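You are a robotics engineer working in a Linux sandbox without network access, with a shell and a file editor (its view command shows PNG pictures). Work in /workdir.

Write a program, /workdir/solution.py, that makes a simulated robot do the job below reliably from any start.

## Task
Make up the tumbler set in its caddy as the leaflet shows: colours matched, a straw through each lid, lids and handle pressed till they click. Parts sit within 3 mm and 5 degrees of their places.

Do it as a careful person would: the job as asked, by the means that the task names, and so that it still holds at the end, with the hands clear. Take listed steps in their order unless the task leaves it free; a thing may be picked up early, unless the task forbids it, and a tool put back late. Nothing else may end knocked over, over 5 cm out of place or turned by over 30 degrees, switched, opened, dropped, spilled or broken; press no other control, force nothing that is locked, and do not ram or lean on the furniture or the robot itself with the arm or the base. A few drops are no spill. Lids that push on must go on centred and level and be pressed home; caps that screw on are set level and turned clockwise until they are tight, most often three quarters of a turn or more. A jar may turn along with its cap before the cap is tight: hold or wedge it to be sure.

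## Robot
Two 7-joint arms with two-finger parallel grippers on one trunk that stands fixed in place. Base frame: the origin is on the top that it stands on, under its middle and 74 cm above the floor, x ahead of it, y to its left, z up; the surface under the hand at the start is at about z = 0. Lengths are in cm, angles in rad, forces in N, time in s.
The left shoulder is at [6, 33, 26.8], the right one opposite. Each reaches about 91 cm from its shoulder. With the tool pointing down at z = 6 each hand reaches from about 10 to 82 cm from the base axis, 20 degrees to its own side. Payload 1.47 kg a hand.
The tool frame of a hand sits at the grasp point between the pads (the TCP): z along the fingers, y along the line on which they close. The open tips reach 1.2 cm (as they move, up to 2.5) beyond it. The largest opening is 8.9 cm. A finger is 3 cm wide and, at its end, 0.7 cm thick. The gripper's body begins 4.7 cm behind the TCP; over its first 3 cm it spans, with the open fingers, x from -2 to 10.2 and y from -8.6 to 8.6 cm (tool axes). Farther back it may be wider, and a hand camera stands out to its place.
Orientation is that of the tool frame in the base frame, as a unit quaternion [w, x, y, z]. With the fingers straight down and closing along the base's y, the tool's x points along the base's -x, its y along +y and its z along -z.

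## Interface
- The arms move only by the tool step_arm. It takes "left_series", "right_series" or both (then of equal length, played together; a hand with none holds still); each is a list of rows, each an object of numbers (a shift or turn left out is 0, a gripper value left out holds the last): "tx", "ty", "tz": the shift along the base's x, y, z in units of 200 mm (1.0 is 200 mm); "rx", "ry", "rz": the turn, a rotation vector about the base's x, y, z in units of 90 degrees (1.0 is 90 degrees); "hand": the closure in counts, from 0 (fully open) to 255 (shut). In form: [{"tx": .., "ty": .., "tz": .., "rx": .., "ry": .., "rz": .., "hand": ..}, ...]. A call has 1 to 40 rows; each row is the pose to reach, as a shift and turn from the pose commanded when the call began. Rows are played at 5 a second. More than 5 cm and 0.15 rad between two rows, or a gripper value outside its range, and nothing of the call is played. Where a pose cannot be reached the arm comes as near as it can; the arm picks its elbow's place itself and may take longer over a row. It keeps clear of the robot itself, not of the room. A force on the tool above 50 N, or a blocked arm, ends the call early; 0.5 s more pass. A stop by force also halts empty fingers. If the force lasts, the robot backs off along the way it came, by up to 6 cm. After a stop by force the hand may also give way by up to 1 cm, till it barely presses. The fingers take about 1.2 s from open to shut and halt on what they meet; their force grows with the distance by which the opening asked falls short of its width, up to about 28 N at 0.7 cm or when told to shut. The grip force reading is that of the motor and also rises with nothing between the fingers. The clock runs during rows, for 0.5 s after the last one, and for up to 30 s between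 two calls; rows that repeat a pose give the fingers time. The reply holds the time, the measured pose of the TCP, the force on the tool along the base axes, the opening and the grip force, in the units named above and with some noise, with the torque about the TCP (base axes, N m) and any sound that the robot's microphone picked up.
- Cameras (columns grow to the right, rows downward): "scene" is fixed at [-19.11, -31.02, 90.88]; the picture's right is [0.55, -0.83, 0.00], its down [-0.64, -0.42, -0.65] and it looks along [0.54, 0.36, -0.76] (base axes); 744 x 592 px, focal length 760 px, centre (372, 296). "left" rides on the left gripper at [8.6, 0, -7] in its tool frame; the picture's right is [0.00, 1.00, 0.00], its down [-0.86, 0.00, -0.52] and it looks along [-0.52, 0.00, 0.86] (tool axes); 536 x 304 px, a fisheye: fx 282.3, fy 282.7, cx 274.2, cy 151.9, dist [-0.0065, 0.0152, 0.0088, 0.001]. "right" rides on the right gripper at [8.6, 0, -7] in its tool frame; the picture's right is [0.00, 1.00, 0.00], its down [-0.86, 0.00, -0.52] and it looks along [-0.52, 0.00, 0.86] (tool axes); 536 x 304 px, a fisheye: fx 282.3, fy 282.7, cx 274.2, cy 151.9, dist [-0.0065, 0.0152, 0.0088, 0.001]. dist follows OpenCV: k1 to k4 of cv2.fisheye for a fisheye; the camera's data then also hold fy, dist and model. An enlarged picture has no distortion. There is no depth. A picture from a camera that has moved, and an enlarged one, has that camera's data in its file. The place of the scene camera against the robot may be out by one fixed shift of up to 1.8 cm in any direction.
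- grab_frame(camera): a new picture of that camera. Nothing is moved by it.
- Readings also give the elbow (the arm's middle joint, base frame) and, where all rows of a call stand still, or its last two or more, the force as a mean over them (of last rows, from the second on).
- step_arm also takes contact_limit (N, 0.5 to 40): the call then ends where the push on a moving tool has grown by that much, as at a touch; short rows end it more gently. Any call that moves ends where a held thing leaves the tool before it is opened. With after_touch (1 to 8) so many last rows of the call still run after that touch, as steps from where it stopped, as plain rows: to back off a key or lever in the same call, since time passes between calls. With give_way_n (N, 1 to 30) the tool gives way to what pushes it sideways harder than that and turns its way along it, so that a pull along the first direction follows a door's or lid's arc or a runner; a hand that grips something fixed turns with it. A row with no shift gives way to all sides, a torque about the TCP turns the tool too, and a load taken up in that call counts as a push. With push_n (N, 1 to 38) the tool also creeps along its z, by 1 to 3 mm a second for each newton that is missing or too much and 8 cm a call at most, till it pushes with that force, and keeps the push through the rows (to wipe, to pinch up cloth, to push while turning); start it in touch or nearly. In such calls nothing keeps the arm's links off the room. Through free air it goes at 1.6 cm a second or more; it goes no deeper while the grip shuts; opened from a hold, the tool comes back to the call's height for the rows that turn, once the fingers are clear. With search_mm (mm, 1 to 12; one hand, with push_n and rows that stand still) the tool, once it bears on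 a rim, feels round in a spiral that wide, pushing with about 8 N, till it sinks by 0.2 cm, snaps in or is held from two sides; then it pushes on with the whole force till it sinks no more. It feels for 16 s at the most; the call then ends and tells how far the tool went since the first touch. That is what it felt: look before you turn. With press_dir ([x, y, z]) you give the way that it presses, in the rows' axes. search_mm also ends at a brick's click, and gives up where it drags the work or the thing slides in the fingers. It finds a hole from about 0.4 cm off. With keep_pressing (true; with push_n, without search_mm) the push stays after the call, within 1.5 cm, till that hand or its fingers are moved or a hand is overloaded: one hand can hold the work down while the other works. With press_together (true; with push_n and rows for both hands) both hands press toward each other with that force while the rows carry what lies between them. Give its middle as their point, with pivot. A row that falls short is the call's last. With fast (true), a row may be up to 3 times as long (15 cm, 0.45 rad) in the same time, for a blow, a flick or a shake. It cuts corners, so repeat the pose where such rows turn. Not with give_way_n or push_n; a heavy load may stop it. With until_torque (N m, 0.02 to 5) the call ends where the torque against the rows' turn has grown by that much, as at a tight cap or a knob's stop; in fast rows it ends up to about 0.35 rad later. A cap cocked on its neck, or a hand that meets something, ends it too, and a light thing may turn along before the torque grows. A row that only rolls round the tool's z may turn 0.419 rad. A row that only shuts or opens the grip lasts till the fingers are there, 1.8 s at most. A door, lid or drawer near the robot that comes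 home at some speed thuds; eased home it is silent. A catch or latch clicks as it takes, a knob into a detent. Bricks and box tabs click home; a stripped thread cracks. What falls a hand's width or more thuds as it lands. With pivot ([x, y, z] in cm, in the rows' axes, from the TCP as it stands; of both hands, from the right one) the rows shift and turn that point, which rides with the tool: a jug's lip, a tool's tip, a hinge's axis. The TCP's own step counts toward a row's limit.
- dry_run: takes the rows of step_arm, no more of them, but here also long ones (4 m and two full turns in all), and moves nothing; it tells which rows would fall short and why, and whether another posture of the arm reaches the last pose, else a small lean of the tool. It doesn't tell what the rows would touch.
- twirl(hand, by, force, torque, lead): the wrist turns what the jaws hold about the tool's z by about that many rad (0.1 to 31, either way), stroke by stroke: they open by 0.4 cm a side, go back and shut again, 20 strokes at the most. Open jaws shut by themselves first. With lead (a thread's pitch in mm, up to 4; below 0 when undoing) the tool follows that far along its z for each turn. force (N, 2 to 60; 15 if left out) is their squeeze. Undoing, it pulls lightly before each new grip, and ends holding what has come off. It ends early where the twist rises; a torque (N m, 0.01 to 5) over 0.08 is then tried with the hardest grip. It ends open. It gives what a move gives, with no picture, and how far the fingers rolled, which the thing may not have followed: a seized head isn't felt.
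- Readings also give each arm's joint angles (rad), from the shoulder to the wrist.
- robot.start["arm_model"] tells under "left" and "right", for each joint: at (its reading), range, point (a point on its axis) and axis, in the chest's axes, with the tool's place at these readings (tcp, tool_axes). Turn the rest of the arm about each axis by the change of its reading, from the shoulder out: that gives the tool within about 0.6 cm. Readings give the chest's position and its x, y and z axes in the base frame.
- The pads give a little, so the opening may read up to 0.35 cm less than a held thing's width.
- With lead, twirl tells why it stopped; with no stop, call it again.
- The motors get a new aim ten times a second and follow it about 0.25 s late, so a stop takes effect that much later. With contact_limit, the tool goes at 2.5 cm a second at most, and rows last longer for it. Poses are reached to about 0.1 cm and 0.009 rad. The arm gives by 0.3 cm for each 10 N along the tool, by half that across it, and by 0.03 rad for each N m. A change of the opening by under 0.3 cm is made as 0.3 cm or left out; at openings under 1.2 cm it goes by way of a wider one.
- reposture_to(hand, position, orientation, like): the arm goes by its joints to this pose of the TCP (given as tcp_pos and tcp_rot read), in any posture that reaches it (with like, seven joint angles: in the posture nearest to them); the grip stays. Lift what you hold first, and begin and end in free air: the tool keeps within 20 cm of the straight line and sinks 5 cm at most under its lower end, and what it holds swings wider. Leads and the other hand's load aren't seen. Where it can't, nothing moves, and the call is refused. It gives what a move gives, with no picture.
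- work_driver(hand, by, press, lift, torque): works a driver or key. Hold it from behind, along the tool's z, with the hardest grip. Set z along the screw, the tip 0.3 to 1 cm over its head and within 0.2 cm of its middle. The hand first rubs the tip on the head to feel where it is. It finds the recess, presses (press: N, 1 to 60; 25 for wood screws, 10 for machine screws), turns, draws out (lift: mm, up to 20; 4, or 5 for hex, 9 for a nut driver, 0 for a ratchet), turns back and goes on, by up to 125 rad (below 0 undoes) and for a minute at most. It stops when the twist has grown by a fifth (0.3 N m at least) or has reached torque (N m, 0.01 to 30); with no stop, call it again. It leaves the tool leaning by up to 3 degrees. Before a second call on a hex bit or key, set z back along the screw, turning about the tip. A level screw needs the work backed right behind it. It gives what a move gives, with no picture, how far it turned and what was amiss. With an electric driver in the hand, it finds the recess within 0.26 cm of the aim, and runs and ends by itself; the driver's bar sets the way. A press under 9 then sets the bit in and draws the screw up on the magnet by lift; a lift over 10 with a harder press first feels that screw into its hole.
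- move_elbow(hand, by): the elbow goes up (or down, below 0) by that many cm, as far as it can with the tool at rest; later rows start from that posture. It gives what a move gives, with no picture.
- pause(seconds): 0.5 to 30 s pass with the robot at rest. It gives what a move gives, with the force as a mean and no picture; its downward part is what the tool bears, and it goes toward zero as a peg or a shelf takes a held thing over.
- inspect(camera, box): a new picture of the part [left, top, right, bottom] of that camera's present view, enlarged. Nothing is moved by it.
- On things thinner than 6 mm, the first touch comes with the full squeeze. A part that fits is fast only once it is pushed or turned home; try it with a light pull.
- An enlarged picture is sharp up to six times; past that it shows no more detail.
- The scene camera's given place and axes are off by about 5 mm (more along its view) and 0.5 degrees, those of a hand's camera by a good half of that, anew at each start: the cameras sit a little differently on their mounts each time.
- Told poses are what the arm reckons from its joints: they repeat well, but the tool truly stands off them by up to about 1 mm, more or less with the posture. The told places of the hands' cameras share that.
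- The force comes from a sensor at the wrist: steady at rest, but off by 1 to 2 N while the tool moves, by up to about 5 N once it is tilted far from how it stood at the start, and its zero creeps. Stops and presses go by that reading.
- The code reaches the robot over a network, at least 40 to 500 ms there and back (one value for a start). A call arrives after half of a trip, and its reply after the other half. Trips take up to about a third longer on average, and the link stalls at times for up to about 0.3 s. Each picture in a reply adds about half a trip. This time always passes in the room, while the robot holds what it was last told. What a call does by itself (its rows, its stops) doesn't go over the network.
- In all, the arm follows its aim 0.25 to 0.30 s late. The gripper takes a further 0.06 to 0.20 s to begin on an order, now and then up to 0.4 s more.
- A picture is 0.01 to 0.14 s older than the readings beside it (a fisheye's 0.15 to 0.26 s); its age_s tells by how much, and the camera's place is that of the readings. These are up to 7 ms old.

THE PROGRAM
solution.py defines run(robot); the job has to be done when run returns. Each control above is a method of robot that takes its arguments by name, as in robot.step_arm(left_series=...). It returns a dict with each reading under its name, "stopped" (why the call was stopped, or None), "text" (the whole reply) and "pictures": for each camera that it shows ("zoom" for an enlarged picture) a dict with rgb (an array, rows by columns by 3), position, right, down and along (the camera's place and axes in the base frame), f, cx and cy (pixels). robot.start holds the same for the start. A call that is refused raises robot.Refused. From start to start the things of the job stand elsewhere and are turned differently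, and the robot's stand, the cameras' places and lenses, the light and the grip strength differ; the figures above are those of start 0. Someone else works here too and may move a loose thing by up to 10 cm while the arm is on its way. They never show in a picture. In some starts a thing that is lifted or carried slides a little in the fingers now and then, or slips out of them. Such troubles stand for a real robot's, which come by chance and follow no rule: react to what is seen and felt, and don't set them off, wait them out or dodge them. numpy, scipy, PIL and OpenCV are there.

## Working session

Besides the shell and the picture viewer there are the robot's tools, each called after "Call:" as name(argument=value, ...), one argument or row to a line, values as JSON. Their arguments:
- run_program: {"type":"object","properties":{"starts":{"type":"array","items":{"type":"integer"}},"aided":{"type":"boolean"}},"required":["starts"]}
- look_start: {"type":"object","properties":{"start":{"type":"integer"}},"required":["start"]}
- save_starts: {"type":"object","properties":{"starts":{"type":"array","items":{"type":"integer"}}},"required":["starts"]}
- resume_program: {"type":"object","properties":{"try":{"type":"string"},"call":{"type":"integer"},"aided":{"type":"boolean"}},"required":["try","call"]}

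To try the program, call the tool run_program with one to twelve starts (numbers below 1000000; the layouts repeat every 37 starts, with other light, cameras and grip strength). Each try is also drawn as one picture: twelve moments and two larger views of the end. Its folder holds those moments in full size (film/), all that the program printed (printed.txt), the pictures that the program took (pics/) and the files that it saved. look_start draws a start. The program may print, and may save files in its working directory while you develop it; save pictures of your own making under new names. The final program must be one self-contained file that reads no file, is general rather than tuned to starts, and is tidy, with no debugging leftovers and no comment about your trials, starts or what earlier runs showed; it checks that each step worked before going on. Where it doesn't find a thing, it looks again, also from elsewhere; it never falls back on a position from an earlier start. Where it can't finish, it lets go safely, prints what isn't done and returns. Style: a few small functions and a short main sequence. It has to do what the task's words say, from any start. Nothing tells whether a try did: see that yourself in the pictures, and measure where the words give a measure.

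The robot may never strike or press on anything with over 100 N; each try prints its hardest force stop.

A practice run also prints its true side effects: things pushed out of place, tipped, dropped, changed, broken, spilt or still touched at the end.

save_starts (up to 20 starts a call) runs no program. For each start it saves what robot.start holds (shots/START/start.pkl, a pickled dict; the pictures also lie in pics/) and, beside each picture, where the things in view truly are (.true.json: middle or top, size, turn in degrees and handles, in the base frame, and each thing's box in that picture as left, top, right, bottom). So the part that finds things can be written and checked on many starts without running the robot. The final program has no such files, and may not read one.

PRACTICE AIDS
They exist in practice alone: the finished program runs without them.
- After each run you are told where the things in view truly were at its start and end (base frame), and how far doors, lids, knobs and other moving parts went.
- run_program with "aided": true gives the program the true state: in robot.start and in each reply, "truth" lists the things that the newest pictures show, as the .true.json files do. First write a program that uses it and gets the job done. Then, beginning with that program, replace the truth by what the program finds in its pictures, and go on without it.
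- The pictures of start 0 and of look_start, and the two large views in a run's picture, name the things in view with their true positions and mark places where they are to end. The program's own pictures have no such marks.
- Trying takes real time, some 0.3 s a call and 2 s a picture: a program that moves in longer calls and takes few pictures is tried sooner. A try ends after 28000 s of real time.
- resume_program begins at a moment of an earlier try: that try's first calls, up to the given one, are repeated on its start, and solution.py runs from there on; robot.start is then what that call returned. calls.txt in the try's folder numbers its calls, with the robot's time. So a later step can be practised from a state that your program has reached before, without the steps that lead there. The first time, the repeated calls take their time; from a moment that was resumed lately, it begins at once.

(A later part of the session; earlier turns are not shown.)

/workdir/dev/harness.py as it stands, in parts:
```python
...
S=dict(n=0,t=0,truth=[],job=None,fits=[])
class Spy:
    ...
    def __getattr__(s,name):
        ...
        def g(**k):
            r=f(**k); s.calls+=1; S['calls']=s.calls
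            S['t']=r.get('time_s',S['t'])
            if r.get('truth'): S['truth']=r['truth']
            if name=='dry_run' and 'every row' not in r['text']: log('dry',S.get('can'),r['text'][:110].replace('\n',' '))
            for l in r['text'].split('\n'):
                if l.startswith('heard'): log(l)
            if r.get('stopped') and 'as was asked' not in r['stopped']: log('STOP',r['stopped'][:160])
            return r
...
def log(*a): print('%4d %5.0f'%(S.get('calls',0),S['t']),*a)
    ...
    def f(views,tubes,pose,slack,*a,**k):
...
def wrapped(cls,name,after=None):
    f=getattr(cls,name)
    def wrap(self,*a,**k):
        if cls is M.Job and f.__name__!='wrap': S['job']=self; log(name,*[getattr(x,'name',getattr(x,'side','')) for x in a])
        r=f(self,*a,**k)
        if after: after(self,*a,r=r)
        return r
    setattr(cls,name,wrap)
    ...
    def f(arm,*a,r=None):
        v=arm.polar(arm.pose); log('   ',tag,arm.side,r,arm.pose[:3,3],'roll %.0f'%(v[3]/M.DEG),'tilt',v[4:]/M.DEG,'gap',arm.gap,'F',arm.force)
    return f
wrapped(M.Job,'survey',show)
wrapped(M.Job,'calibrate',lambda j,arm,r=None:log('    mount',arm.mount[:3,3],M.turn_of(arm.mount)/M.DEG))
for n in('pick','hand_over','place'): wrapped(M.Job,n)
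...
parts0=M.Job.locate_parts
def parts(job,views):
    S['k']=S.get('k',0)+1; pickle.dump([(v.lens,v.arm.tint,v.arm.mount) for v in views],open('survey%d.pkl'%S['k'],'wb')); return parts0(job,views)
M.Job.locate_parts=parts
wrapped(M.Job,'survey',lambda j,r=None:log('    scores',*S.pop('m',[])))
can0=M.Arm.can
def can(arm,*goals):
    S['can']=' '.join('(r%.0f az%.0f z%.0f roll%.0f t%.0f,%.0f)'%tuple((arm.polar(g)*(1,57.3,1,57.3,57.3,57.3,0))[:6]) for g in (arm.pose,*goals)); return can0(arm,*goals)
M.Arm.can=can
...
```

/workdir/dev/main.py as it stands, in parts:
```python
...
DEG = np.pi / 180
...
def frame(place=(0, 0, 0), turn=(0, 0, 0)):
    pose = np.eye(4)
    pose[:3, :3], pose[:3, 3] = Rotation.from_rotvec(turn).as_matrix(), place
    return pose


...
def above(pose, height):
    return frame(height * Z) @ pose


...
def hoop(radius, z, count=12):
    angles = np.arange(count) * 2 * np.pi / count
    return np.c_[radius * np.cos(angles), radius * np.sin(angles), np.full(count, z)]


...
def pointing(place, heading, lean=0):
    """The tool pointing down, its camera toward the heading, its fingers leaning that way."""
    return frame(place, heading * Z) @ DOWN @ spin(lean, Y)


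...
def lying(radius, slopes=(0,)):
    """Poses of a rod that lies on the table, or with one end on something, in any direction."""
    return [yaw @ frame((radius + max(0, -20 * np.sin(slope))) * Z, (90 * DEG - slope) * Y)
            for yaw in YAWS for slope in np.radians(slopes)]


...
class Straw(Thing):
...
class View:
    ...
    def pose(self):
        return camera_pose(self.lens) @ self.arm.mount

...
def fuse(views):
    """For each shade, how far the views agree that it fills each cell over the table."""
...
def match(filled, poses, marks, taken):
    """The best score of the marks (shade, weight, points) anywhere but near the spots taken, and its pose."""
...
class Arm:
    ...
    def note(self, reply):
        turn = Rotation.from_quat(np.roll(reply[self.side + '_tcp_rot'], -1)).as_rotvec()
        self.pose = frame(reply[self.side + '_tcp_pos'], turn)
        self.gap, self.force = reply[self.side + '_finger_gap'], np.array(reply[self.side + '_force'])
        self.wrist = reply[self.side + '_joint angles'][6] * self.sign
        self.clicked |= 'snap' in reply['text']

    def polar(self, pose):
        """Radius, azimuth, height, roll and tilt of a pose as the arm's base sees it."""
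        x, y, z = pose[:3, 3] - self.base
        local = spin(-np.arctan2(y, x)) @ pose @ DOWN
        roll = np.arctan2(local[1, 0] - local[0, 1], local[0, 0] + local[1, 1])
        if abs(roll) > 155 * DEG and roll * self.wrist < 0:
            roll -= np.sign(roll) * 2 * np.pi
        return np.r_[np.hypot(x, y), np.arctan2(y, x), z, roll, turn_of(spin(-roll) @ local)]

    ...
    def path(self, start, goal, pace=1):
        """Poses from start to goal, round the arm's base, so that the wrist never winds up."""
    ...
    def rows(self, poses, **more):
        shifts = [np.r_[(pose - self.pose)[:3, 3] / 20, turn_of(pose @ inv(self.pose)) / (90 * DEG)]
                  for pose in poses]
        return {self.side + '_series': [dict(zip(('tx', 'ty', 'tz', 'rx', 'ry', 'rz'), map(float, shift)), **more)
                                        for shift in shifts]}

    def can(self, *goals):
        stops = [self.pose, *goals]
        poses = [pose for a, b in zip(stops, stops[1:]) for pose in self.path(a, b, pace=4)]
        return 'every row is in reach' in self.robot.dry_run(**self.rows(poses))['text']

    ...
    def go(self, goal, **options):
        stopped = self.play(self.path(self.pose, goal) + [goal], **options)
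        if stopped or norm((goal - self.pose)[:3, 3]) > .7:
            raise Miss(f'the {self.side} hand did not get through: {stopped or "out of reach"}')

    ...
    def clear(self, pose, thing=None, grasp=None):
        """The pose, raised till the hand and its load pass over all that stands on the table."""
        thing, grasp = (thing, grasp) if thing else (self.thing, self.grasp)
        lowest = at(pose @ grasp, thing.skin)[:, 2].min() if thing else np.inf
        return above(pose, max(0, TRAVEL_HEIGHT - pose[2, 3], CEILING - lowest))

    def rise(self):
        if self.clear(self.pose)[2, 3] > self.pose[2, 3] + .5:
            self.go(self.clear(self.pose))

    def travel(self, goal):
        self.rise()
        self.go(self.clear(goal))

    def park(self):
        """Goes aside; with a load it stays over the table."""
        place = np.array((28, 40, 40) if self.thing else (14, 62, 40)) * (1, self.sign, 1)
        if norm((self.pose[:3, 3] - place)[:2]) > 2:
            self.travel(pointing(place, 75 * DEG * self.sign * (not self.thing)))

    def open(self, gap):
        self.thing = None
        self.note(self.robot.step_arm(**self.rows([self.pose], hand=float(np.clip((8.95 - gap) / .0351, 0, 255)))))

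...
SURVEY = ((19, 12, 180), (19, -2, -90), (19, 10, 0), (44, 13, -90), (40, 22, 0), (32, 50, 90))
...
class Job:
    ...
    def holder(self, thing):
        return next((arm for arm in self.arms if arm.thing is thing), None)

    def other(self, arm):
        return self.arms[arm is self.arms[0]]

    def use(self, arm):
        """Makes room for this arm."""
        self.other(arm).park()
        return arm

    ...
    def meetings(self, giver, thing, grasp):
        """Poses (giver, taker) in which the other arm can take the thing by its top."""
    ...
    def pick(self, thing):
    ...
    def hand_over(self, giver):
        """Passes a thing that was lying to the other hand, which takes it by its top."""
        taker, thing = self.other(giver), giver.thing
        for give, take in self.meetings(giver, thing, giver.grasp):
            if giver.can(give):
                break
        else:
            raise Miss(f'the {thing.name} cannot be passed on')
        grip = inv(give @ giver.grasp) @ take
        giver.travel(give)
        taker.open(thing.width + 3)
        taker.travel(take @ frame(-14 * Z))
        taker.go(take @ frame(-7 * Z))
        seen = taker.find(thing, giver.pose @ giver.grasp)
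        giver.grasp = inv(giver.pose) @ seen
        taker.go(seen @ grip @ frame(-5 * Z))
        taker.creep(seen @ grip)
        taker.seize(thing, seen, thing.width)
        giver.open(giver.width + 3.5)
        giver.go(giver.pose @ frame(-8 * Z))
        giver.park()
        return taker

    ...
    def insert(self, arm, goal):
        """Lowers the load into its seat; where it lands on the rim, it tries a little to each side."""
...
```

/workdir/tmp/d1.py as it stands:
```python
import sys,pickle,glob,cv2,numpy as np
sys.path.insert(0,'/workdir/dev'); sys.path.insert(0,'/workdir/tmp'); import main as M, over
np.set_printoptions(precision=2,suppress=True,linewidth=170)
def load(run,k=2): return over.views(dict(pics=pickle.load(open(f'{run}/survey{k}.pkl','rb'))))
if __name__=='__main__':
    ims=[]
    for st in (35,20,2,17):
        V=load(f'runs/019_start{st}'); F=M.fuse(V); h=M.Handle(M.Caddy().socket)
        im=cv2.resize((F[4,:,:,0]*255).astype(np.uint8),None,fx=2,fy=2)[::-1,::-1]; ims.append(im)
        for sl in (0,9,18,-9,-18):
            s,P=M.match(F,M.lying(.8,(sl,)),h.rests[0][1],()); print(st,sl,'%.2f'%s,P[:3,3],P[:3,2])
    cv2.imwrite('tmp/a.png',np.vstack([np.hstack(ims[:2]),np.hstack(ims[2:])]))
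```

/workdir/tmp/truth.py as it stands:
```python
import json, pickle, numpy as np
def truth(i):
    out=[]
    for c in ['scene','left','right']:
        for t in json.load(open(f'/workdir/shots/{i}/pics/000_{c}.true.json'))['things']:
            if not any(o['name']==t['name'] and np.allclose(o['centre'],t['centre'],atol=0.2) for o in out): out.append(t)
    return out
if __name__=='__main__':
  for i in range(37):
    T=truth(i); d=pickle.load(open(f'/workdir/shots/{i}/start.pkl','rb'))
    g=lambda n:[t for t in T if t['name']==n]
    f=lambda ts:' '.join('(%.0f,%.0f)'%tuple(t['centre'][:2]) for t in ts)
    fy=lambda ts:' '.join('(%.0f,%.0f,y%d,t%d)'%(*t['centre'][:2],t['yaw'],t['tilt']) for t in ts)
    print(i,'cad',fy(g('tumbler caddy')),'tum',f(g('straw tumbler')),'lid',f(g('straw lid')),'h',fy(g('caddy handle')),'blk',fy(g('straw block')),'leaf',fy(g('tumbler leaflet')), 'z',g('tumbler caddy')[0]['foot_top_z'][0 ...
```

View /workdir/tmp/a.png

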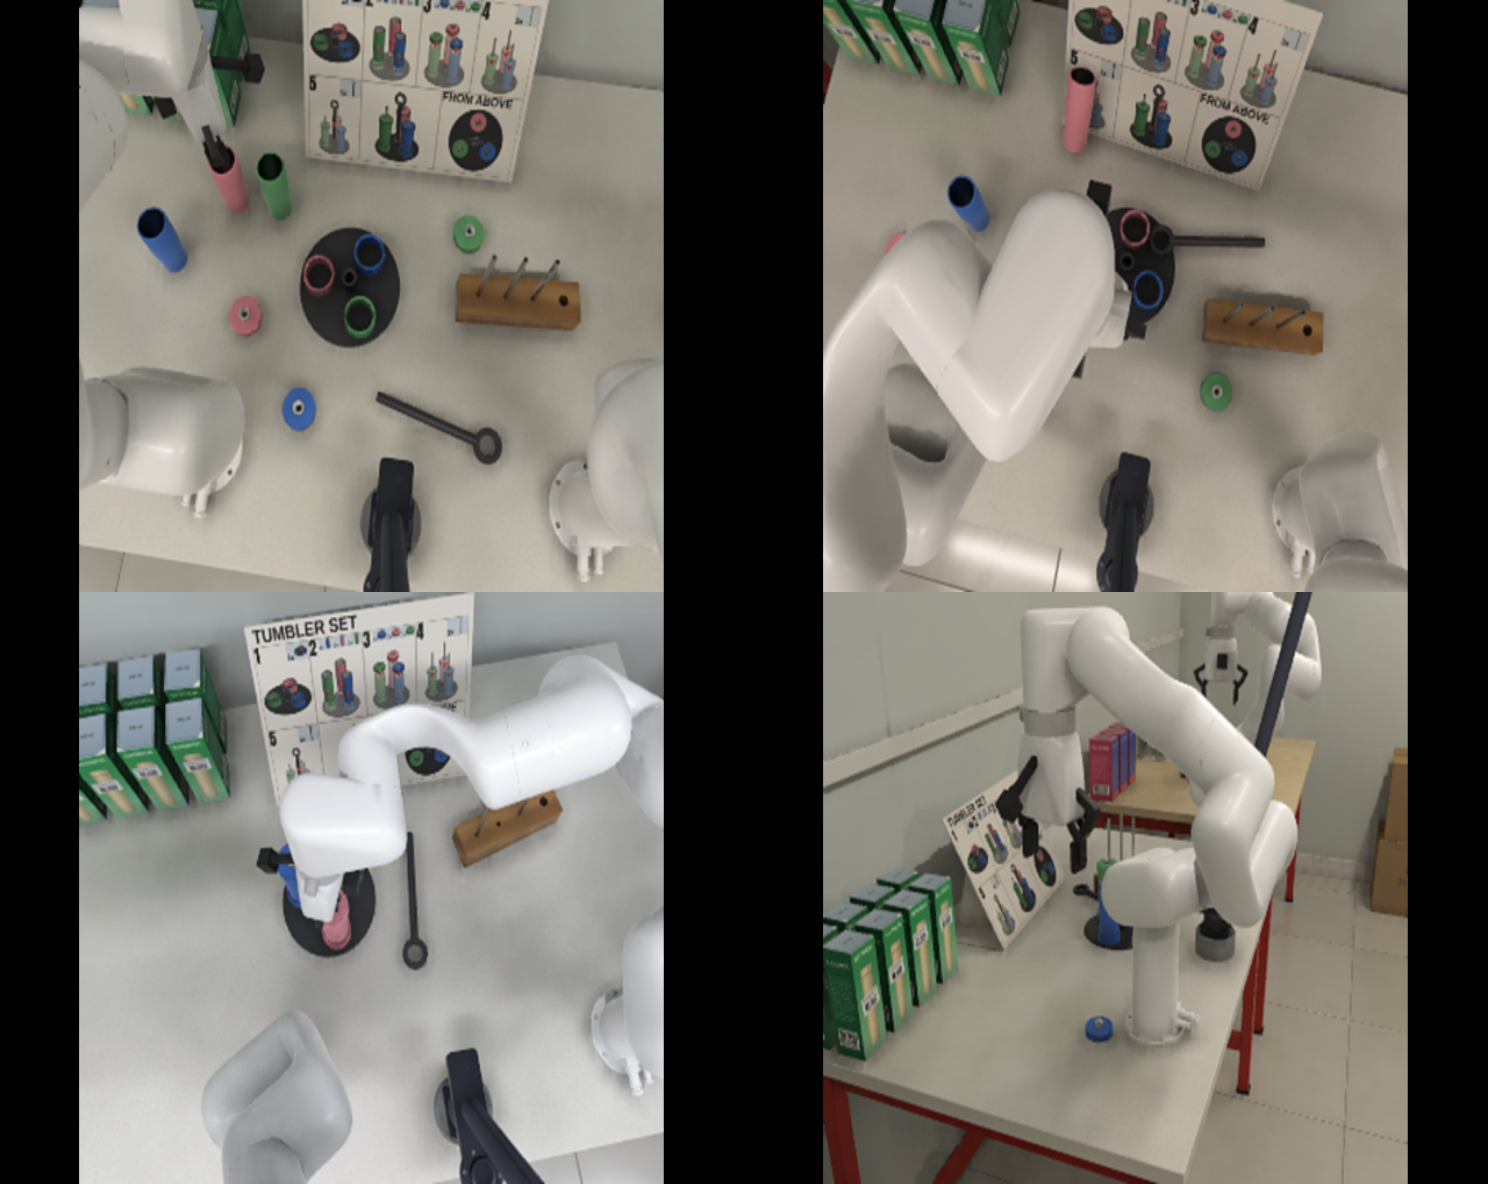

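```bash
cd /workdir && cp solution.py tmp/stub.py && cat > solution.py <<'EOF'
import sys
sys.path.insert(0,'/workdir/dev')
import main as M, numpy as np
from main import *
np.set_printoptions(precision=2,suppress=True,linewidth=170)
class R:
    def __init__(s,r):
        s.r=r; s.start=dict(r.pause(seconds=.5)); s.start['pictures']={k:r.grab_frame(camera=k)['pictures'][k] for k in('left','right')}
    def __getattr__(s,n): return getattr(s.r,n)
def run(robot):
    robot=R(robot); job=Job(robot); arm=job.arms[0]
    def show(tag):
        r=robot.pause(seconds=.5); print(tag,r['time_s'],r['left_joint angles'],r['left_elbow'],r['left_tcp_pos'],'R',r['right_joint angles'])
    def tests():
        out=[]
        for roll in (-60,-30,0,30,60):
            for lean in (-15,-30):
                p=pointing((16.5,38.5,2.8),(28+roll)*DEG,lean*DEG); out.append(int(arm.can(arm.clear(p),p)))
        print('   ',out)
    show('start'); tests(); arm.rise(); show('risen'); tests()
    r=robot.move_elbow(hand='left',by=30); print(r['text'][:200]); arm.note(r); show('elbow'); tests()
    arm.park(); show('parked'); tests()
    r=robot.move_elbow(hand='left',by=30); print(r['text'][:200]); arm.note(r); show('elbow'); tests()
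    p=pointing((16.5,38.5,2.8),28*DEG,-30*DEG); arm.travel(p); show('near'); arm.go(above(p,8)); show('low'); arm.rise()
    arm.travel(pointing((30,0,30),-50*DEG)); show('caddy'); tests()
    for x,y,h in SURVEY:
        arm.travel(pointing((x,y,42),h*DEG)); show('survey')
    arm.park(); show('parked'); tests()
    print([ (j['range']) for j in robot.r.start.get('arm_model',{'left':{'joints':[]}})['left'].get('joints',[])])
EOF
python -c "
import pickle;d=pickle.load(open('shots/0/start.pkl','rb'));print(d['arm_model']['left'])"
```

```text
{'at': [1.07355, -0.50126, -0.42569, 2.20924, -0.20211, 1.39836, -2.41082], 'range': [[-3.05433, 3.05433], [-2.02458, 2.05949], [-3.05433, 3.05433], [-0.05236, 3.15905], [-3.05433, 3.05433], [-1.65806, 3.10669], [-3.05433, 3.05433]], 'point': [[6.0, 33.0, 0.0], [6.0, 33.0, 0.0], [-0.72, 45.37, 25.7], [3.19, 42.72, 28.0], [30.34, 20.51, 29.61], [30.34, 20.51, 29.61], [36.0, 15.43, 19.91]], 'axis': [[0.0, 0.0, -1.0], [0.8789, 0.477, 0.0], [0.2292, -0.4223, -0.877], [0.6277, 0.7527, -0.1984], [-0.734, 0.6572, 0.1712], [0.667, 0.7451, -0.0006], [0.0001, 0.0007, 1.0]], 'slides': [False, False, False, False, False, False, False], 'tcp': [36.0, 15.42, 4.93], 'tool_axes': [[-1.0, -0.0006, 0.0001], [-0.0006, 1.0, -0.0007], [-0.0001, -0.0007, -1.0]]}
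```

Call:
resume_program(
  try="020_start35",
  call=199,
  aided=true,
)

```text
start 35: the program crashed; ended at 418 s after 64 calls; force stops 0; side effects: none; picture: runs/021_start35/film.png
truly, at the start (base frame, cm): tumbler caddy middle [26.3, -0.9, 2.0], turned 113.0 degrees; straw tumbler middle [39.9, 24.7, 6.3], turned -81.0 degrees; steel straw middle [36.7, -20.4, 9.4], turned -117.0 degrees; straw tumbler middle [16.6, 22.3, 6.3], turned 170.0 degrees; steel straw middle [34.4, -24.9, 9.4], turned -117.0 degrees; straw tumbler middle [34.7, 34.6, 6.3], turned -21.0 degrees; steel straw middle [32.1, -29.3, 9.4], turned -117.0 degrees; straw lid middle [20.0, -27.4, 1.1], turned 167.0 degrees; straw lid middle [28.7, 20.9, 1.1], turned -159.0 degrees; straw lid middle [16.5, 38.5, 1.1], turned -18.0 degrees; caddy handle middle [36.4, -12.9, 1.1], turned 63.0 degrees; tumbler leaflet middle [61.0, -1.9, 13.3], turned -88.0 degrees; straw block middle [33.3, -27.1, 2.3], turned -117.0 degrees; tumbler box middle [60.9, 32.3, 9.5], turned -90.0 degrees
truly, at the end (base frame, cm): tumbler caddy middle [26.3, -0.8, 2.0], turned 113.0 degrees; straw tumbler middle [30.9, -4.3, 6.9], turned -118.0 degrees; steel straw middle [36.7, -20.4, 9.4], turned -117.0 degrees; straw tumbler middle [21.0, -3.0, 6.9], turned 149.0 degrees; steel straw middle [34.4, -24.9, 9.4], turned -117.0 degrees; straw tumbler middle [27.1, 5.0, 6.9], turned -87.0 degrees; steel straw middle [32.1, -29.3, 9.4], turned -117.0 degrees; straw lid middle [30.9, -4.3, 13.2], turned 142.0 degrees; straw lid middle [21.0, -3.0, 13.2], turned 164.0 degrees; straw lid middle [16.5, 38.5, 1.1], turned -18.0 degrees; caddy handle middle [36.4, -12.9, 1.1], turned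 63.0 degrees
start 392.3 [-0.696, 0.129, 1.709, 2.194, -0.154, 0.976, 0.195] [11.7, 31.01, 56.0] [30.9, -4.2, 18.2] R [-0.62, -0.641, -0.421, 2.046, -0.253, 1.693, 0.312]
    [0, 0, 0, 0, 0, 0, 0, 0, 0, 0]
risen 396.4 [-0.85, 0.307, 1.983, 1.939, -0.288, 1.344, 0.314] [14.08, 35.01, 55.39] [30.84, -4.17, 29.99] R [-0.62, -0.641, -0.421, 2.046, -0.253, 1.693, 0.312]
    [0, 0, 0, 0, 0, 0, 0, 0, 0, 0]
time_s: 398.9
left_tcp_pos: [30.85, -4.17, 29.98]
left_tcp_rot: [-0.001, 0.899, -0.437, -0.002]
left_force: [0.2, -0.3, 0.0]
left_ft_torque: [0.08, 0.02, 0.01]
left_finger_gap: 2.56
left_grasp_force: 
elbow 400.1 [-1.033, 0.216, 2.112, 1.944, -0.19, 1.321, 0.236] [11.7, 33.8, 56.0] [30.84, -4.18, 29.99] R [-0.62, -0.641, -0.421, 2.046, -0.253, 1.693, 0.312]
    [0, 0, 0, 0, 0, 0, 0, 0, 0, 0]
parked 409.4 [-2.768, 1.15, 2.466, 1.965, -0.723, 2.101, 0.951] [-16.2, 45.21, 42.52] [14.05, 61.99, 39.99] R [-0.62, -0.641, -0.421, 2.046, -0.253, 1.693, 0.312]
    [0, 0, 0, 0, 0, 0, 0, 0, 0, 0]
time_s: 412.0
left_tcp_pos: [14.03, 61.99, 39.98]
left_tcp_rot: [-0.002, 0.793, 0.609, -0.003]
left_force: [0.1, -0.3, -0.4]
left_ft_torque: [0.08, 0.01, 0.01]
left_finger_gap: 2.56
left_grasp_force: 
elbow 413.1 [-2.983, 1.005, 2.456, 1.991, -0.62, 1.962, 0.794] [-15.81, 39.89, 45.88] [14.04, 61.99, 39.99] R [-0.62, -0.641, -0.421, 2.046, -0.253, 1.693, 0.312]
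    [0, 0, 0, 0, 0, 0, 0, 0, 0, 0]
Traceback (most recent call last):
  File "solution.py", line 24, in run
    p=pointing((16.5,38.5,2.8),28*DEG,-30*DEG); arm.travel(p); show('near'); arm.go(above(p,8)); show('low'); arm.rise()
                                                ~~~~~~~~~~^^^
  File "/workdir/dev/main.py", line 526, in travel
    self.go(self.clear(goal))
    ~~~~~~~^^^^^^^^^^^^^^^^^^
  File "/workdir/dev/main.py", line 493, in go
    raise Miss(f'the {self.side} hand did not get through: {stopped or "out of reach"}')
main.Miss: the left hand did not get through: out of reach
```

```bash
cd /workdir && python - <<'EOF'
s=open('dev/main.py').read()
def rep(a,b,n=1):
    global s
    assert s.count(a)==n,(a,s.count(a))
    s=s.replace(a,b)
rep('''        self.wrist = reply[self.side + '_joint angles'][6] * self.sign
''','''        self.joints = reply[self.side + '_joint angles']
''')
rep('roll * self.wrist < 0','roll * self.sign * self.joints[6] < 0')
rep('''    def travel(self, goal):
''','''    def unwind(self):
        """Brings the elbow back over the shoulder where it has wandered to one side."""
        if abs(self.joints[2]) > 1 and not self.thing:
            self.go(above(self.pose, max(0, 40 - self.pose[2, 3])))
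            _, azimuth, _, roll = self.polar(self.pose)[:4] * self.sign
            with suppress(self.robot.Refused):
                self.note(self.robot.reposture_to(
                    hand=self.side, position=self.pose[:3, 3].tolist(), like=[-azimuth, 0, 0, 2, 0, 1.4, roll],
                    orientation=np.roll(Rotation.from_matrix(self.pose[:3, :3]).as_quat(), 1).tolist()))

    def travel(self, goal):
''')
open('dev/main.py','w').write(s)
s=open('solution.py').read()
rep("""    r=robot.move_elbow(hand='left',by=30); print(r['text'][:200]); arm.note(r); show('elbow'); tests()
    arm.park(); show('parked'); tests()
    r=robot.move_elbow(hand='left',by=30); print(r['text'][:200]); arm.note(r); show('elbow'); tests()
""","""    arm.unwind(); show('unwound'); tests()
""")
s=s[:s.index("    print([ (j")]
open('solution.py','w').write(s)
EOF
```

```text
(no output)
```

Call:
resume_program(
  try="020_start35",
  call=199,
  aided=true,
)

```text
start 35: the program ran to its end; ended at 456 s after 80 calls; force stops 0; side effects: none; picture: runs/022_start35/film.png
truly, at the start (base frame, cm): tumbler caddy middle [26.3, -0.9, 2.0], turned 113.0 degrees; straw tumbler middle [39.9, 24.7, 6.3], turned -81.0 degrees; steel straw middle [36.7, -20.4, 9.4], turned -117.0 degrees; straw tumbler middle [16.6, 22.3, 6.3], turned 170.0 degrees; steel straw middle [34.4, -24.9, 9.4], turned -117.0 degrees; straw tumbler middle [34.7, 34.6, 6.3], turned -21.0 degrees; steel straw middle [32.1, -29.3, 9.4], turned -117.0 degrees; straw lid middle [20.0, -27.4, 1.1], turned 167.0 degrees; straw lid middle [28.7, 20.9, 1.1], turned -159.0 degrees; straw lid middle [16.5, 38.5, 1.1], turned -18.0 degrees; caddy handle middle [36.4, -12.9, 1.1], turned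 63.0 degrees; tumbler leaflet middle [61.0, -1.9, 13.3], turned -88.0 degrees; straw block middle [33.3, -27.1, 2.3], turned -117.0 degrees; tumbler box middle [60.9, 32.3, 9.5], turned -90.0 degrees
truly, at the end (base frame, cm): tumbler caddy middle [26.3, -0.8, 2.0], turned 113.0 degrees; straw tumbler middle [30.9, -4.3, 6.9], turned -118.0 degrees; steel straw middle [36.7, -20.4, 9.4], turned -117.0 degrees; straw tumbler middle [21.0, -3.0, 6.9], turned 149.0 degrees; steel straw middle [34.4, -24.9, 9.4], turned -117.0 degrees; straw tumbler middle [27.1, 5.0, 6.9], turned -87.0 degrees; steel straw middle [32.1, -29.3, 9.4], turned -117.0 degrees; straw lid middle [30.9, -4.3, 13.2], turned 142.0 degrees; straw lid middle [21.0, -3.0, 13.2], turned 164.0 degrees; straw lid middle [16.5, 38.5, 1.1], turned -18.0 degrees; caddy handle middle [36.4, -12.9, 1.1], turned 63.0 degrees
start 392.3 [-0.696, 0.129, 1.709, 2.194, -0.154, 0.976, 0.195] [11.7, 31.01, 56.0] [30.9, -4.2, 18.2] R [-0.62, -0.641, -0.421, 2.046, -0.253, 1.693, 0.312]
    [0, 0, 0, 0, 0, 0, 0, 0, 0, 0]
risen 396.4 [-0.846, 0.305, 1.979, 1.937, -0.286, 1.342, 0.314] [14.09, 34.89, 55.41] [30.84, -4.26, 29.96] R [-0.62, -0.641, -0.421, 2.046, -0.253, 1.693, 0.312]
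    [0, 0, 0, 0, 0, 0, 0, 0, 0, 0]
unwound 403.5 [0.805, -0.072, 0.168, 1.623, 0.012, 1.593, 0.065] [7.51, 30.2, 56.41] [30.8, -4.24, 40.08] R [-0.62, -0.641, -0.421, 2.046, -0.253, 1.693, 0.312]
    [0, 1, 1, 1, 1, 1, 1, 1, 0, 1]
near 410.8 [0.086, -0.876, -0.38, 2.466, -0.103, 2.009, 0.382] [-13.09, 36.6, 49.31] [16.55, 38.52, 29.99] R [-0.62, -0.641, -0.421, 2.046, -0.253, 1.693, 0.312]
low 413.8 [0.049, -0.716, -0.585, 2.929, -0.29, 1.395, 0.304] [-9.81, 36.69, 51.78] [16.47, 38.49, 10.87] R [-0.62, -0.641, -0.421, 2.046, -0.253, 1.693, 0.312]
caddy 421.1 [0.777, -0.244, 0.148, 2.086, 0.038, 1.295, 0.035] [3.99, 33.9, 56.5] [29.99, -0.02, 30.0] R [-0.62, -0.641, -0.421, 2.046, -0.253, 1.693, 0.312]
    [0, 1, 1, 1, 1, 1, 1, 1, 0, 1]
survey 428.2 [1.271, -0.717, -0.136, 2.08, -0.094, 1.773, -1.993] [2.2, 47.89, 52.3] [19.04, 12.05, 42.04] R [-0.62, -0.641, -0.421, 2.046, -0.253, 1.693, 0.312]
survey 432.8 [0.923, -0.319, 0.227, 1.805, 0.068, 1.644, -0.426] [2.38, 35.79, 56.2] [19.02, -2.01, 41.99] R [-0.62, -0.641, -0.421, 2.046, -0.253, 1.693, 0.312]
survey 437.4 [0.592, -0.693, 0.26, 2.049, 0.168, 1.763, 0.82] [-7.0, 40.11, 52.59] [18.98, 10.02, 42.02] R [-0.62, -0.641, -0.421, 2.046, -0.253, 1.693, 0.312]
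survey 442.1 [0.689, -0.122, -0.185, 1.62, -0.023, 1.642, -1.061] [7.8, 32.81, 56.52] [44.0, 13.03, 41.99] R [-0.62, -0.641, -0.421, 2.046, -0.253, 1.693, 0.312]
survey 446.7 [0.511, -0.358, -0.147, 1.838, -0.052, 1.663, 0.367] [1.71, 36.29, 56.1] [39.98, 21.94, 42.03] R [-0.62, -0.641, -0.421, 2.046, -0.253, 1.693, 0.312]
survey 451.3 [-0.024, -0.56, -0.356, 1.957, -0.187, 1.71, 1.213] [-5.4, 34.51, 54.2] [32.03, 50.01, 41.99] R [-0.62, -0.641, -0.421, 2.046, -0.253, 1.693, 0.312]
parked 454.7 [-0.091, -0.86, -0.648, 2.021, -0.496, 1.833, 0.618] [-13.71, 34.41, 49.1] [14.04, 61.99, 39.93] R [-0.62, -0.641, -0.421, 2.046, -0.253, 1.693, 0.312]
    [0, 1, 1, 1, 1, 1, 1, 1, 0, 1]
```

```bash
cd /workdir && cp tmp/stub.py solution.py && cat > tmp/d4.py <<'EOF'
from d2 import *
import cv2
V=load('runs/020_start21',1); F=M.fuse(V)
def col(F,x,y,sh=5):
    i,j=np.rint((np.array([x,y])-M.CORNER[:2])/.5).astype(int); return F[sh,i,j,5:]
for x,y in ((40.5,-11.5),(41.5,-16.5),(42.5,-21)): print('real ',col(F,x,y))
V=load('runs/020_start21',2); F=M.fuse(V)
print('false',col(F,45,-25.5))
j=M.Straw('pink',None)
for sl in (0,5,10):
    s,P=M.match(F,M.lying(.4,(sl,)),j.rests[1][1],M.at(M.frame((35.7,19.9,0)),np.r_[M.hoop(2,0),M.hoop(6,0)])); print(sl,s,P[:3,3],P[:3,2])
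ims=[cv2.resize((F[5,60:170,90:240,k]*255).astype(np.uint8),None,fx=4,fy=4)[::-1,::-1] for k in (0,1)]
top=np.hstack(ims)[...,None].repeat(3,2)
near=sorted(V,key=lambda v:M.norm(v.pose[:3,3]-(42,9,0)))
bot=np.hstack([cv2.resize(v.lens['rgb'][...,::-1],(600,340)) for v in near[:2]])
cv2.imwrite('tmp/a.png',np.vstack([top,bot]))
EOF
python tmp/d4.py
```

```text
real  [0.06 0.   0.   0.   0.   0.01 0.04 0.08 0.14 0.18 0.37 0.49 0.86]
real  [0.03 0.   0.   0.   0.02 0.04 0.04 0.03 0.04 0.05 0.13 0.88 0.91]
real  [0.04 0.   0.   0.   0.   0.03 0.07 0.07 0.04 0.1  0.58 0.65 0.94]
false [0.   0.   0.   0.05 0.37 0.54 0.59 0.6  0.6  0.61 0.62 0.62 0.63]
0 0.2089196672574135 [56.5  7.   0.4] [-0. -1.  0.]
5 0.18166128284014096 [ 56.5 -10.    0.4] [0.   1.   0.09]
10 0.2394317703245214 [55.5 -9.   0.4] [0.   0.98 0.17]
```

View /workdir/tmp/a.png

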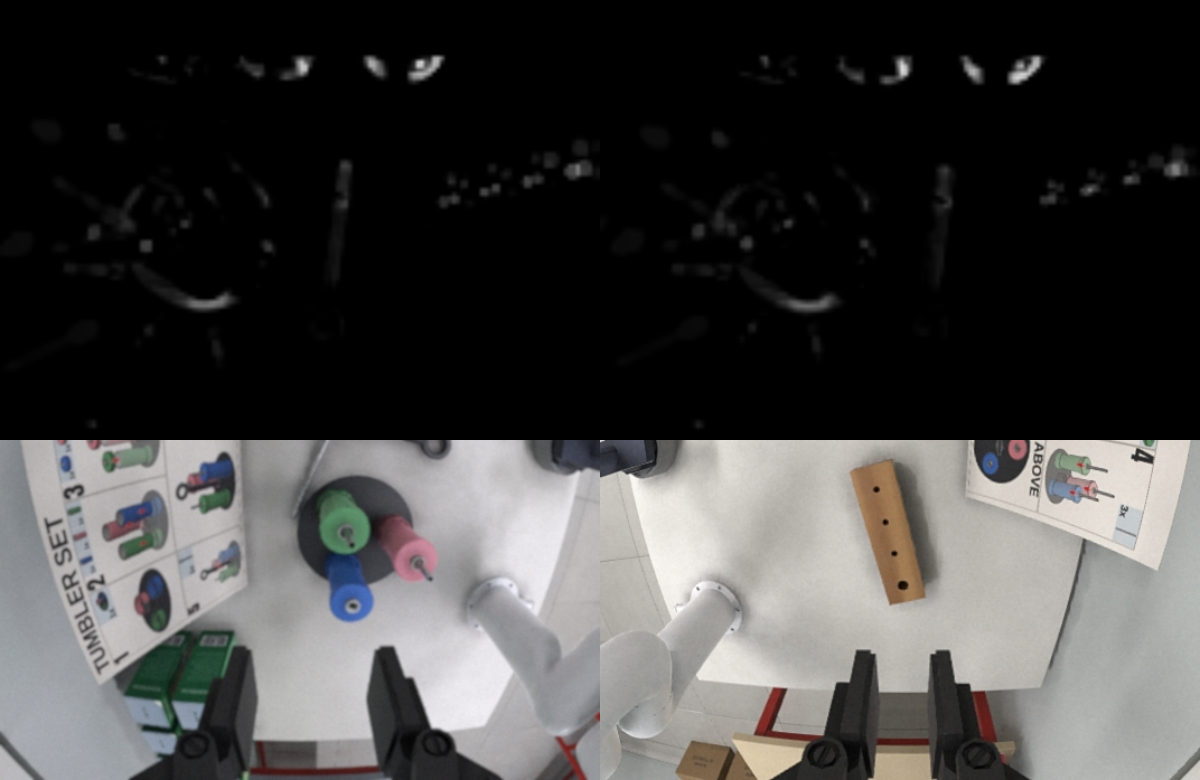

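```bash
cd /workdir && python - <<'EOF'
s=open('dev/main.py').read()
def rep(a,b,n=1):
    global s
    assert s.count(a)==n,(a,s.count(a))
    s=s.replace(a,b)
rep('''        if abs(self.joints[2]) > 1 and not self.thing:
            self.go(above(self.pose, max(0, 40 - self.pose[2, 3])))
''','''        if abs(self.joints[2]) > 1:
            self.go(above(self.clear(self.pose), 8))
''')
rep('''        """Makes room for this arm."""
        self.other(arm).park()
''','''        """Makes room for this arm and readies it."""
        self.other(arm).park()
        arm.unwind()
''')
rep('''        for give, take in self.meetings(giver, thing, giver.grasp):
            if giver.can(give):''','''        taker.unwind()
        for give, take in self.meetings(giver, thing, giver.grasp):
            if self.use(giver).can(give):''')
open('dev/main.py','w').write(s)
s=open('dev/harness.py').read()
rep("            if r.get('truth'): S['truth']=r['truth']\n","""            if r.get('truth'):
                S['truth']=r['truth']
                S.setdefault('seen',[]).extend(t for t in r['truth'] if not any(o['name']==t['name'] and np.allclose(o['centre'],t['centre'],atol=.3) for o in S.get('seen',[])))
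            if name=='reposture_to': log('reposture',r['text'].split('joint angles')[1+(k['hand']=='right')][:60])
""")
rep("open('survey%d.pkl'%S['k'],'wb')); return parts0(job,views)","""open('survey%d.pkl'%S['k'],'wb'))
    pickle.dump((S.get('seen'),[p.name for p in job.parts if p.seated or job.holder(p)]),open('truth%d.pkl'%S['k'],'wb'))
    log('    fallen',[(t['name'][-5:],t['centre'],t['yaw'],t['tilt']) for t in S.get('seen',[]) if abs(t['tilt'])>5 and t['name'][-3:] in('lid','raw','ler','dle')]); return parts0(job,views)
survey0=M.Job.survey
def survey(job): S['seen']=[]; log('survey'); survey0(job); show(job)
M.Job.survey=survey""")
rep("wrapped(M.Job,'survey',show)\n","")
rep("wrapped(M.Job,'survey',lambda j,r=None:log('    scores',*S.pop('m',[])))","wrapped(M.Job,'locate_parts',lambda j,v,r=None:log('    scores',*S.pop('m',[])))")
rep("if cls is M.Job and f.__name__!='wrap':","if cls is M.Job and name!='locate_parts':")
open('dev/harness.py','w').write(s)
EOF
cat > solution.py <<'EOF'
import sys
sys.path.insert(0,'/workdir/dev')
import harness as H, main as M, numpy as np
from main import *
def prog(robot):
    job=Job(robot); job.survey(); rng=np.random.default_rng(int(robot.start['left_tcp_pos'][2]*100))
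    for p in job.lids+job.straws:
        try:
            arm=job.pick(p)
            goal=arm.clear(pointing((rng.uniform(22,40),arm.sign*rng.uniform(-5,25),0),rng.uniform(-1,1)))
            poses=arm.path(arm.pose,goal); rows=arm.rows(poses[:20]); R=list(rows.values())[0]
            for r in R[max(0,len(R)-4):]: r['hand']=0
            arm.note(robot.step_arm(**rows)); arm.open(5)
        except Miss as m: print('Trouble',m)
    job.survey()
M.run=prog
run=H.run
EOF
```

```text
(no output)
```

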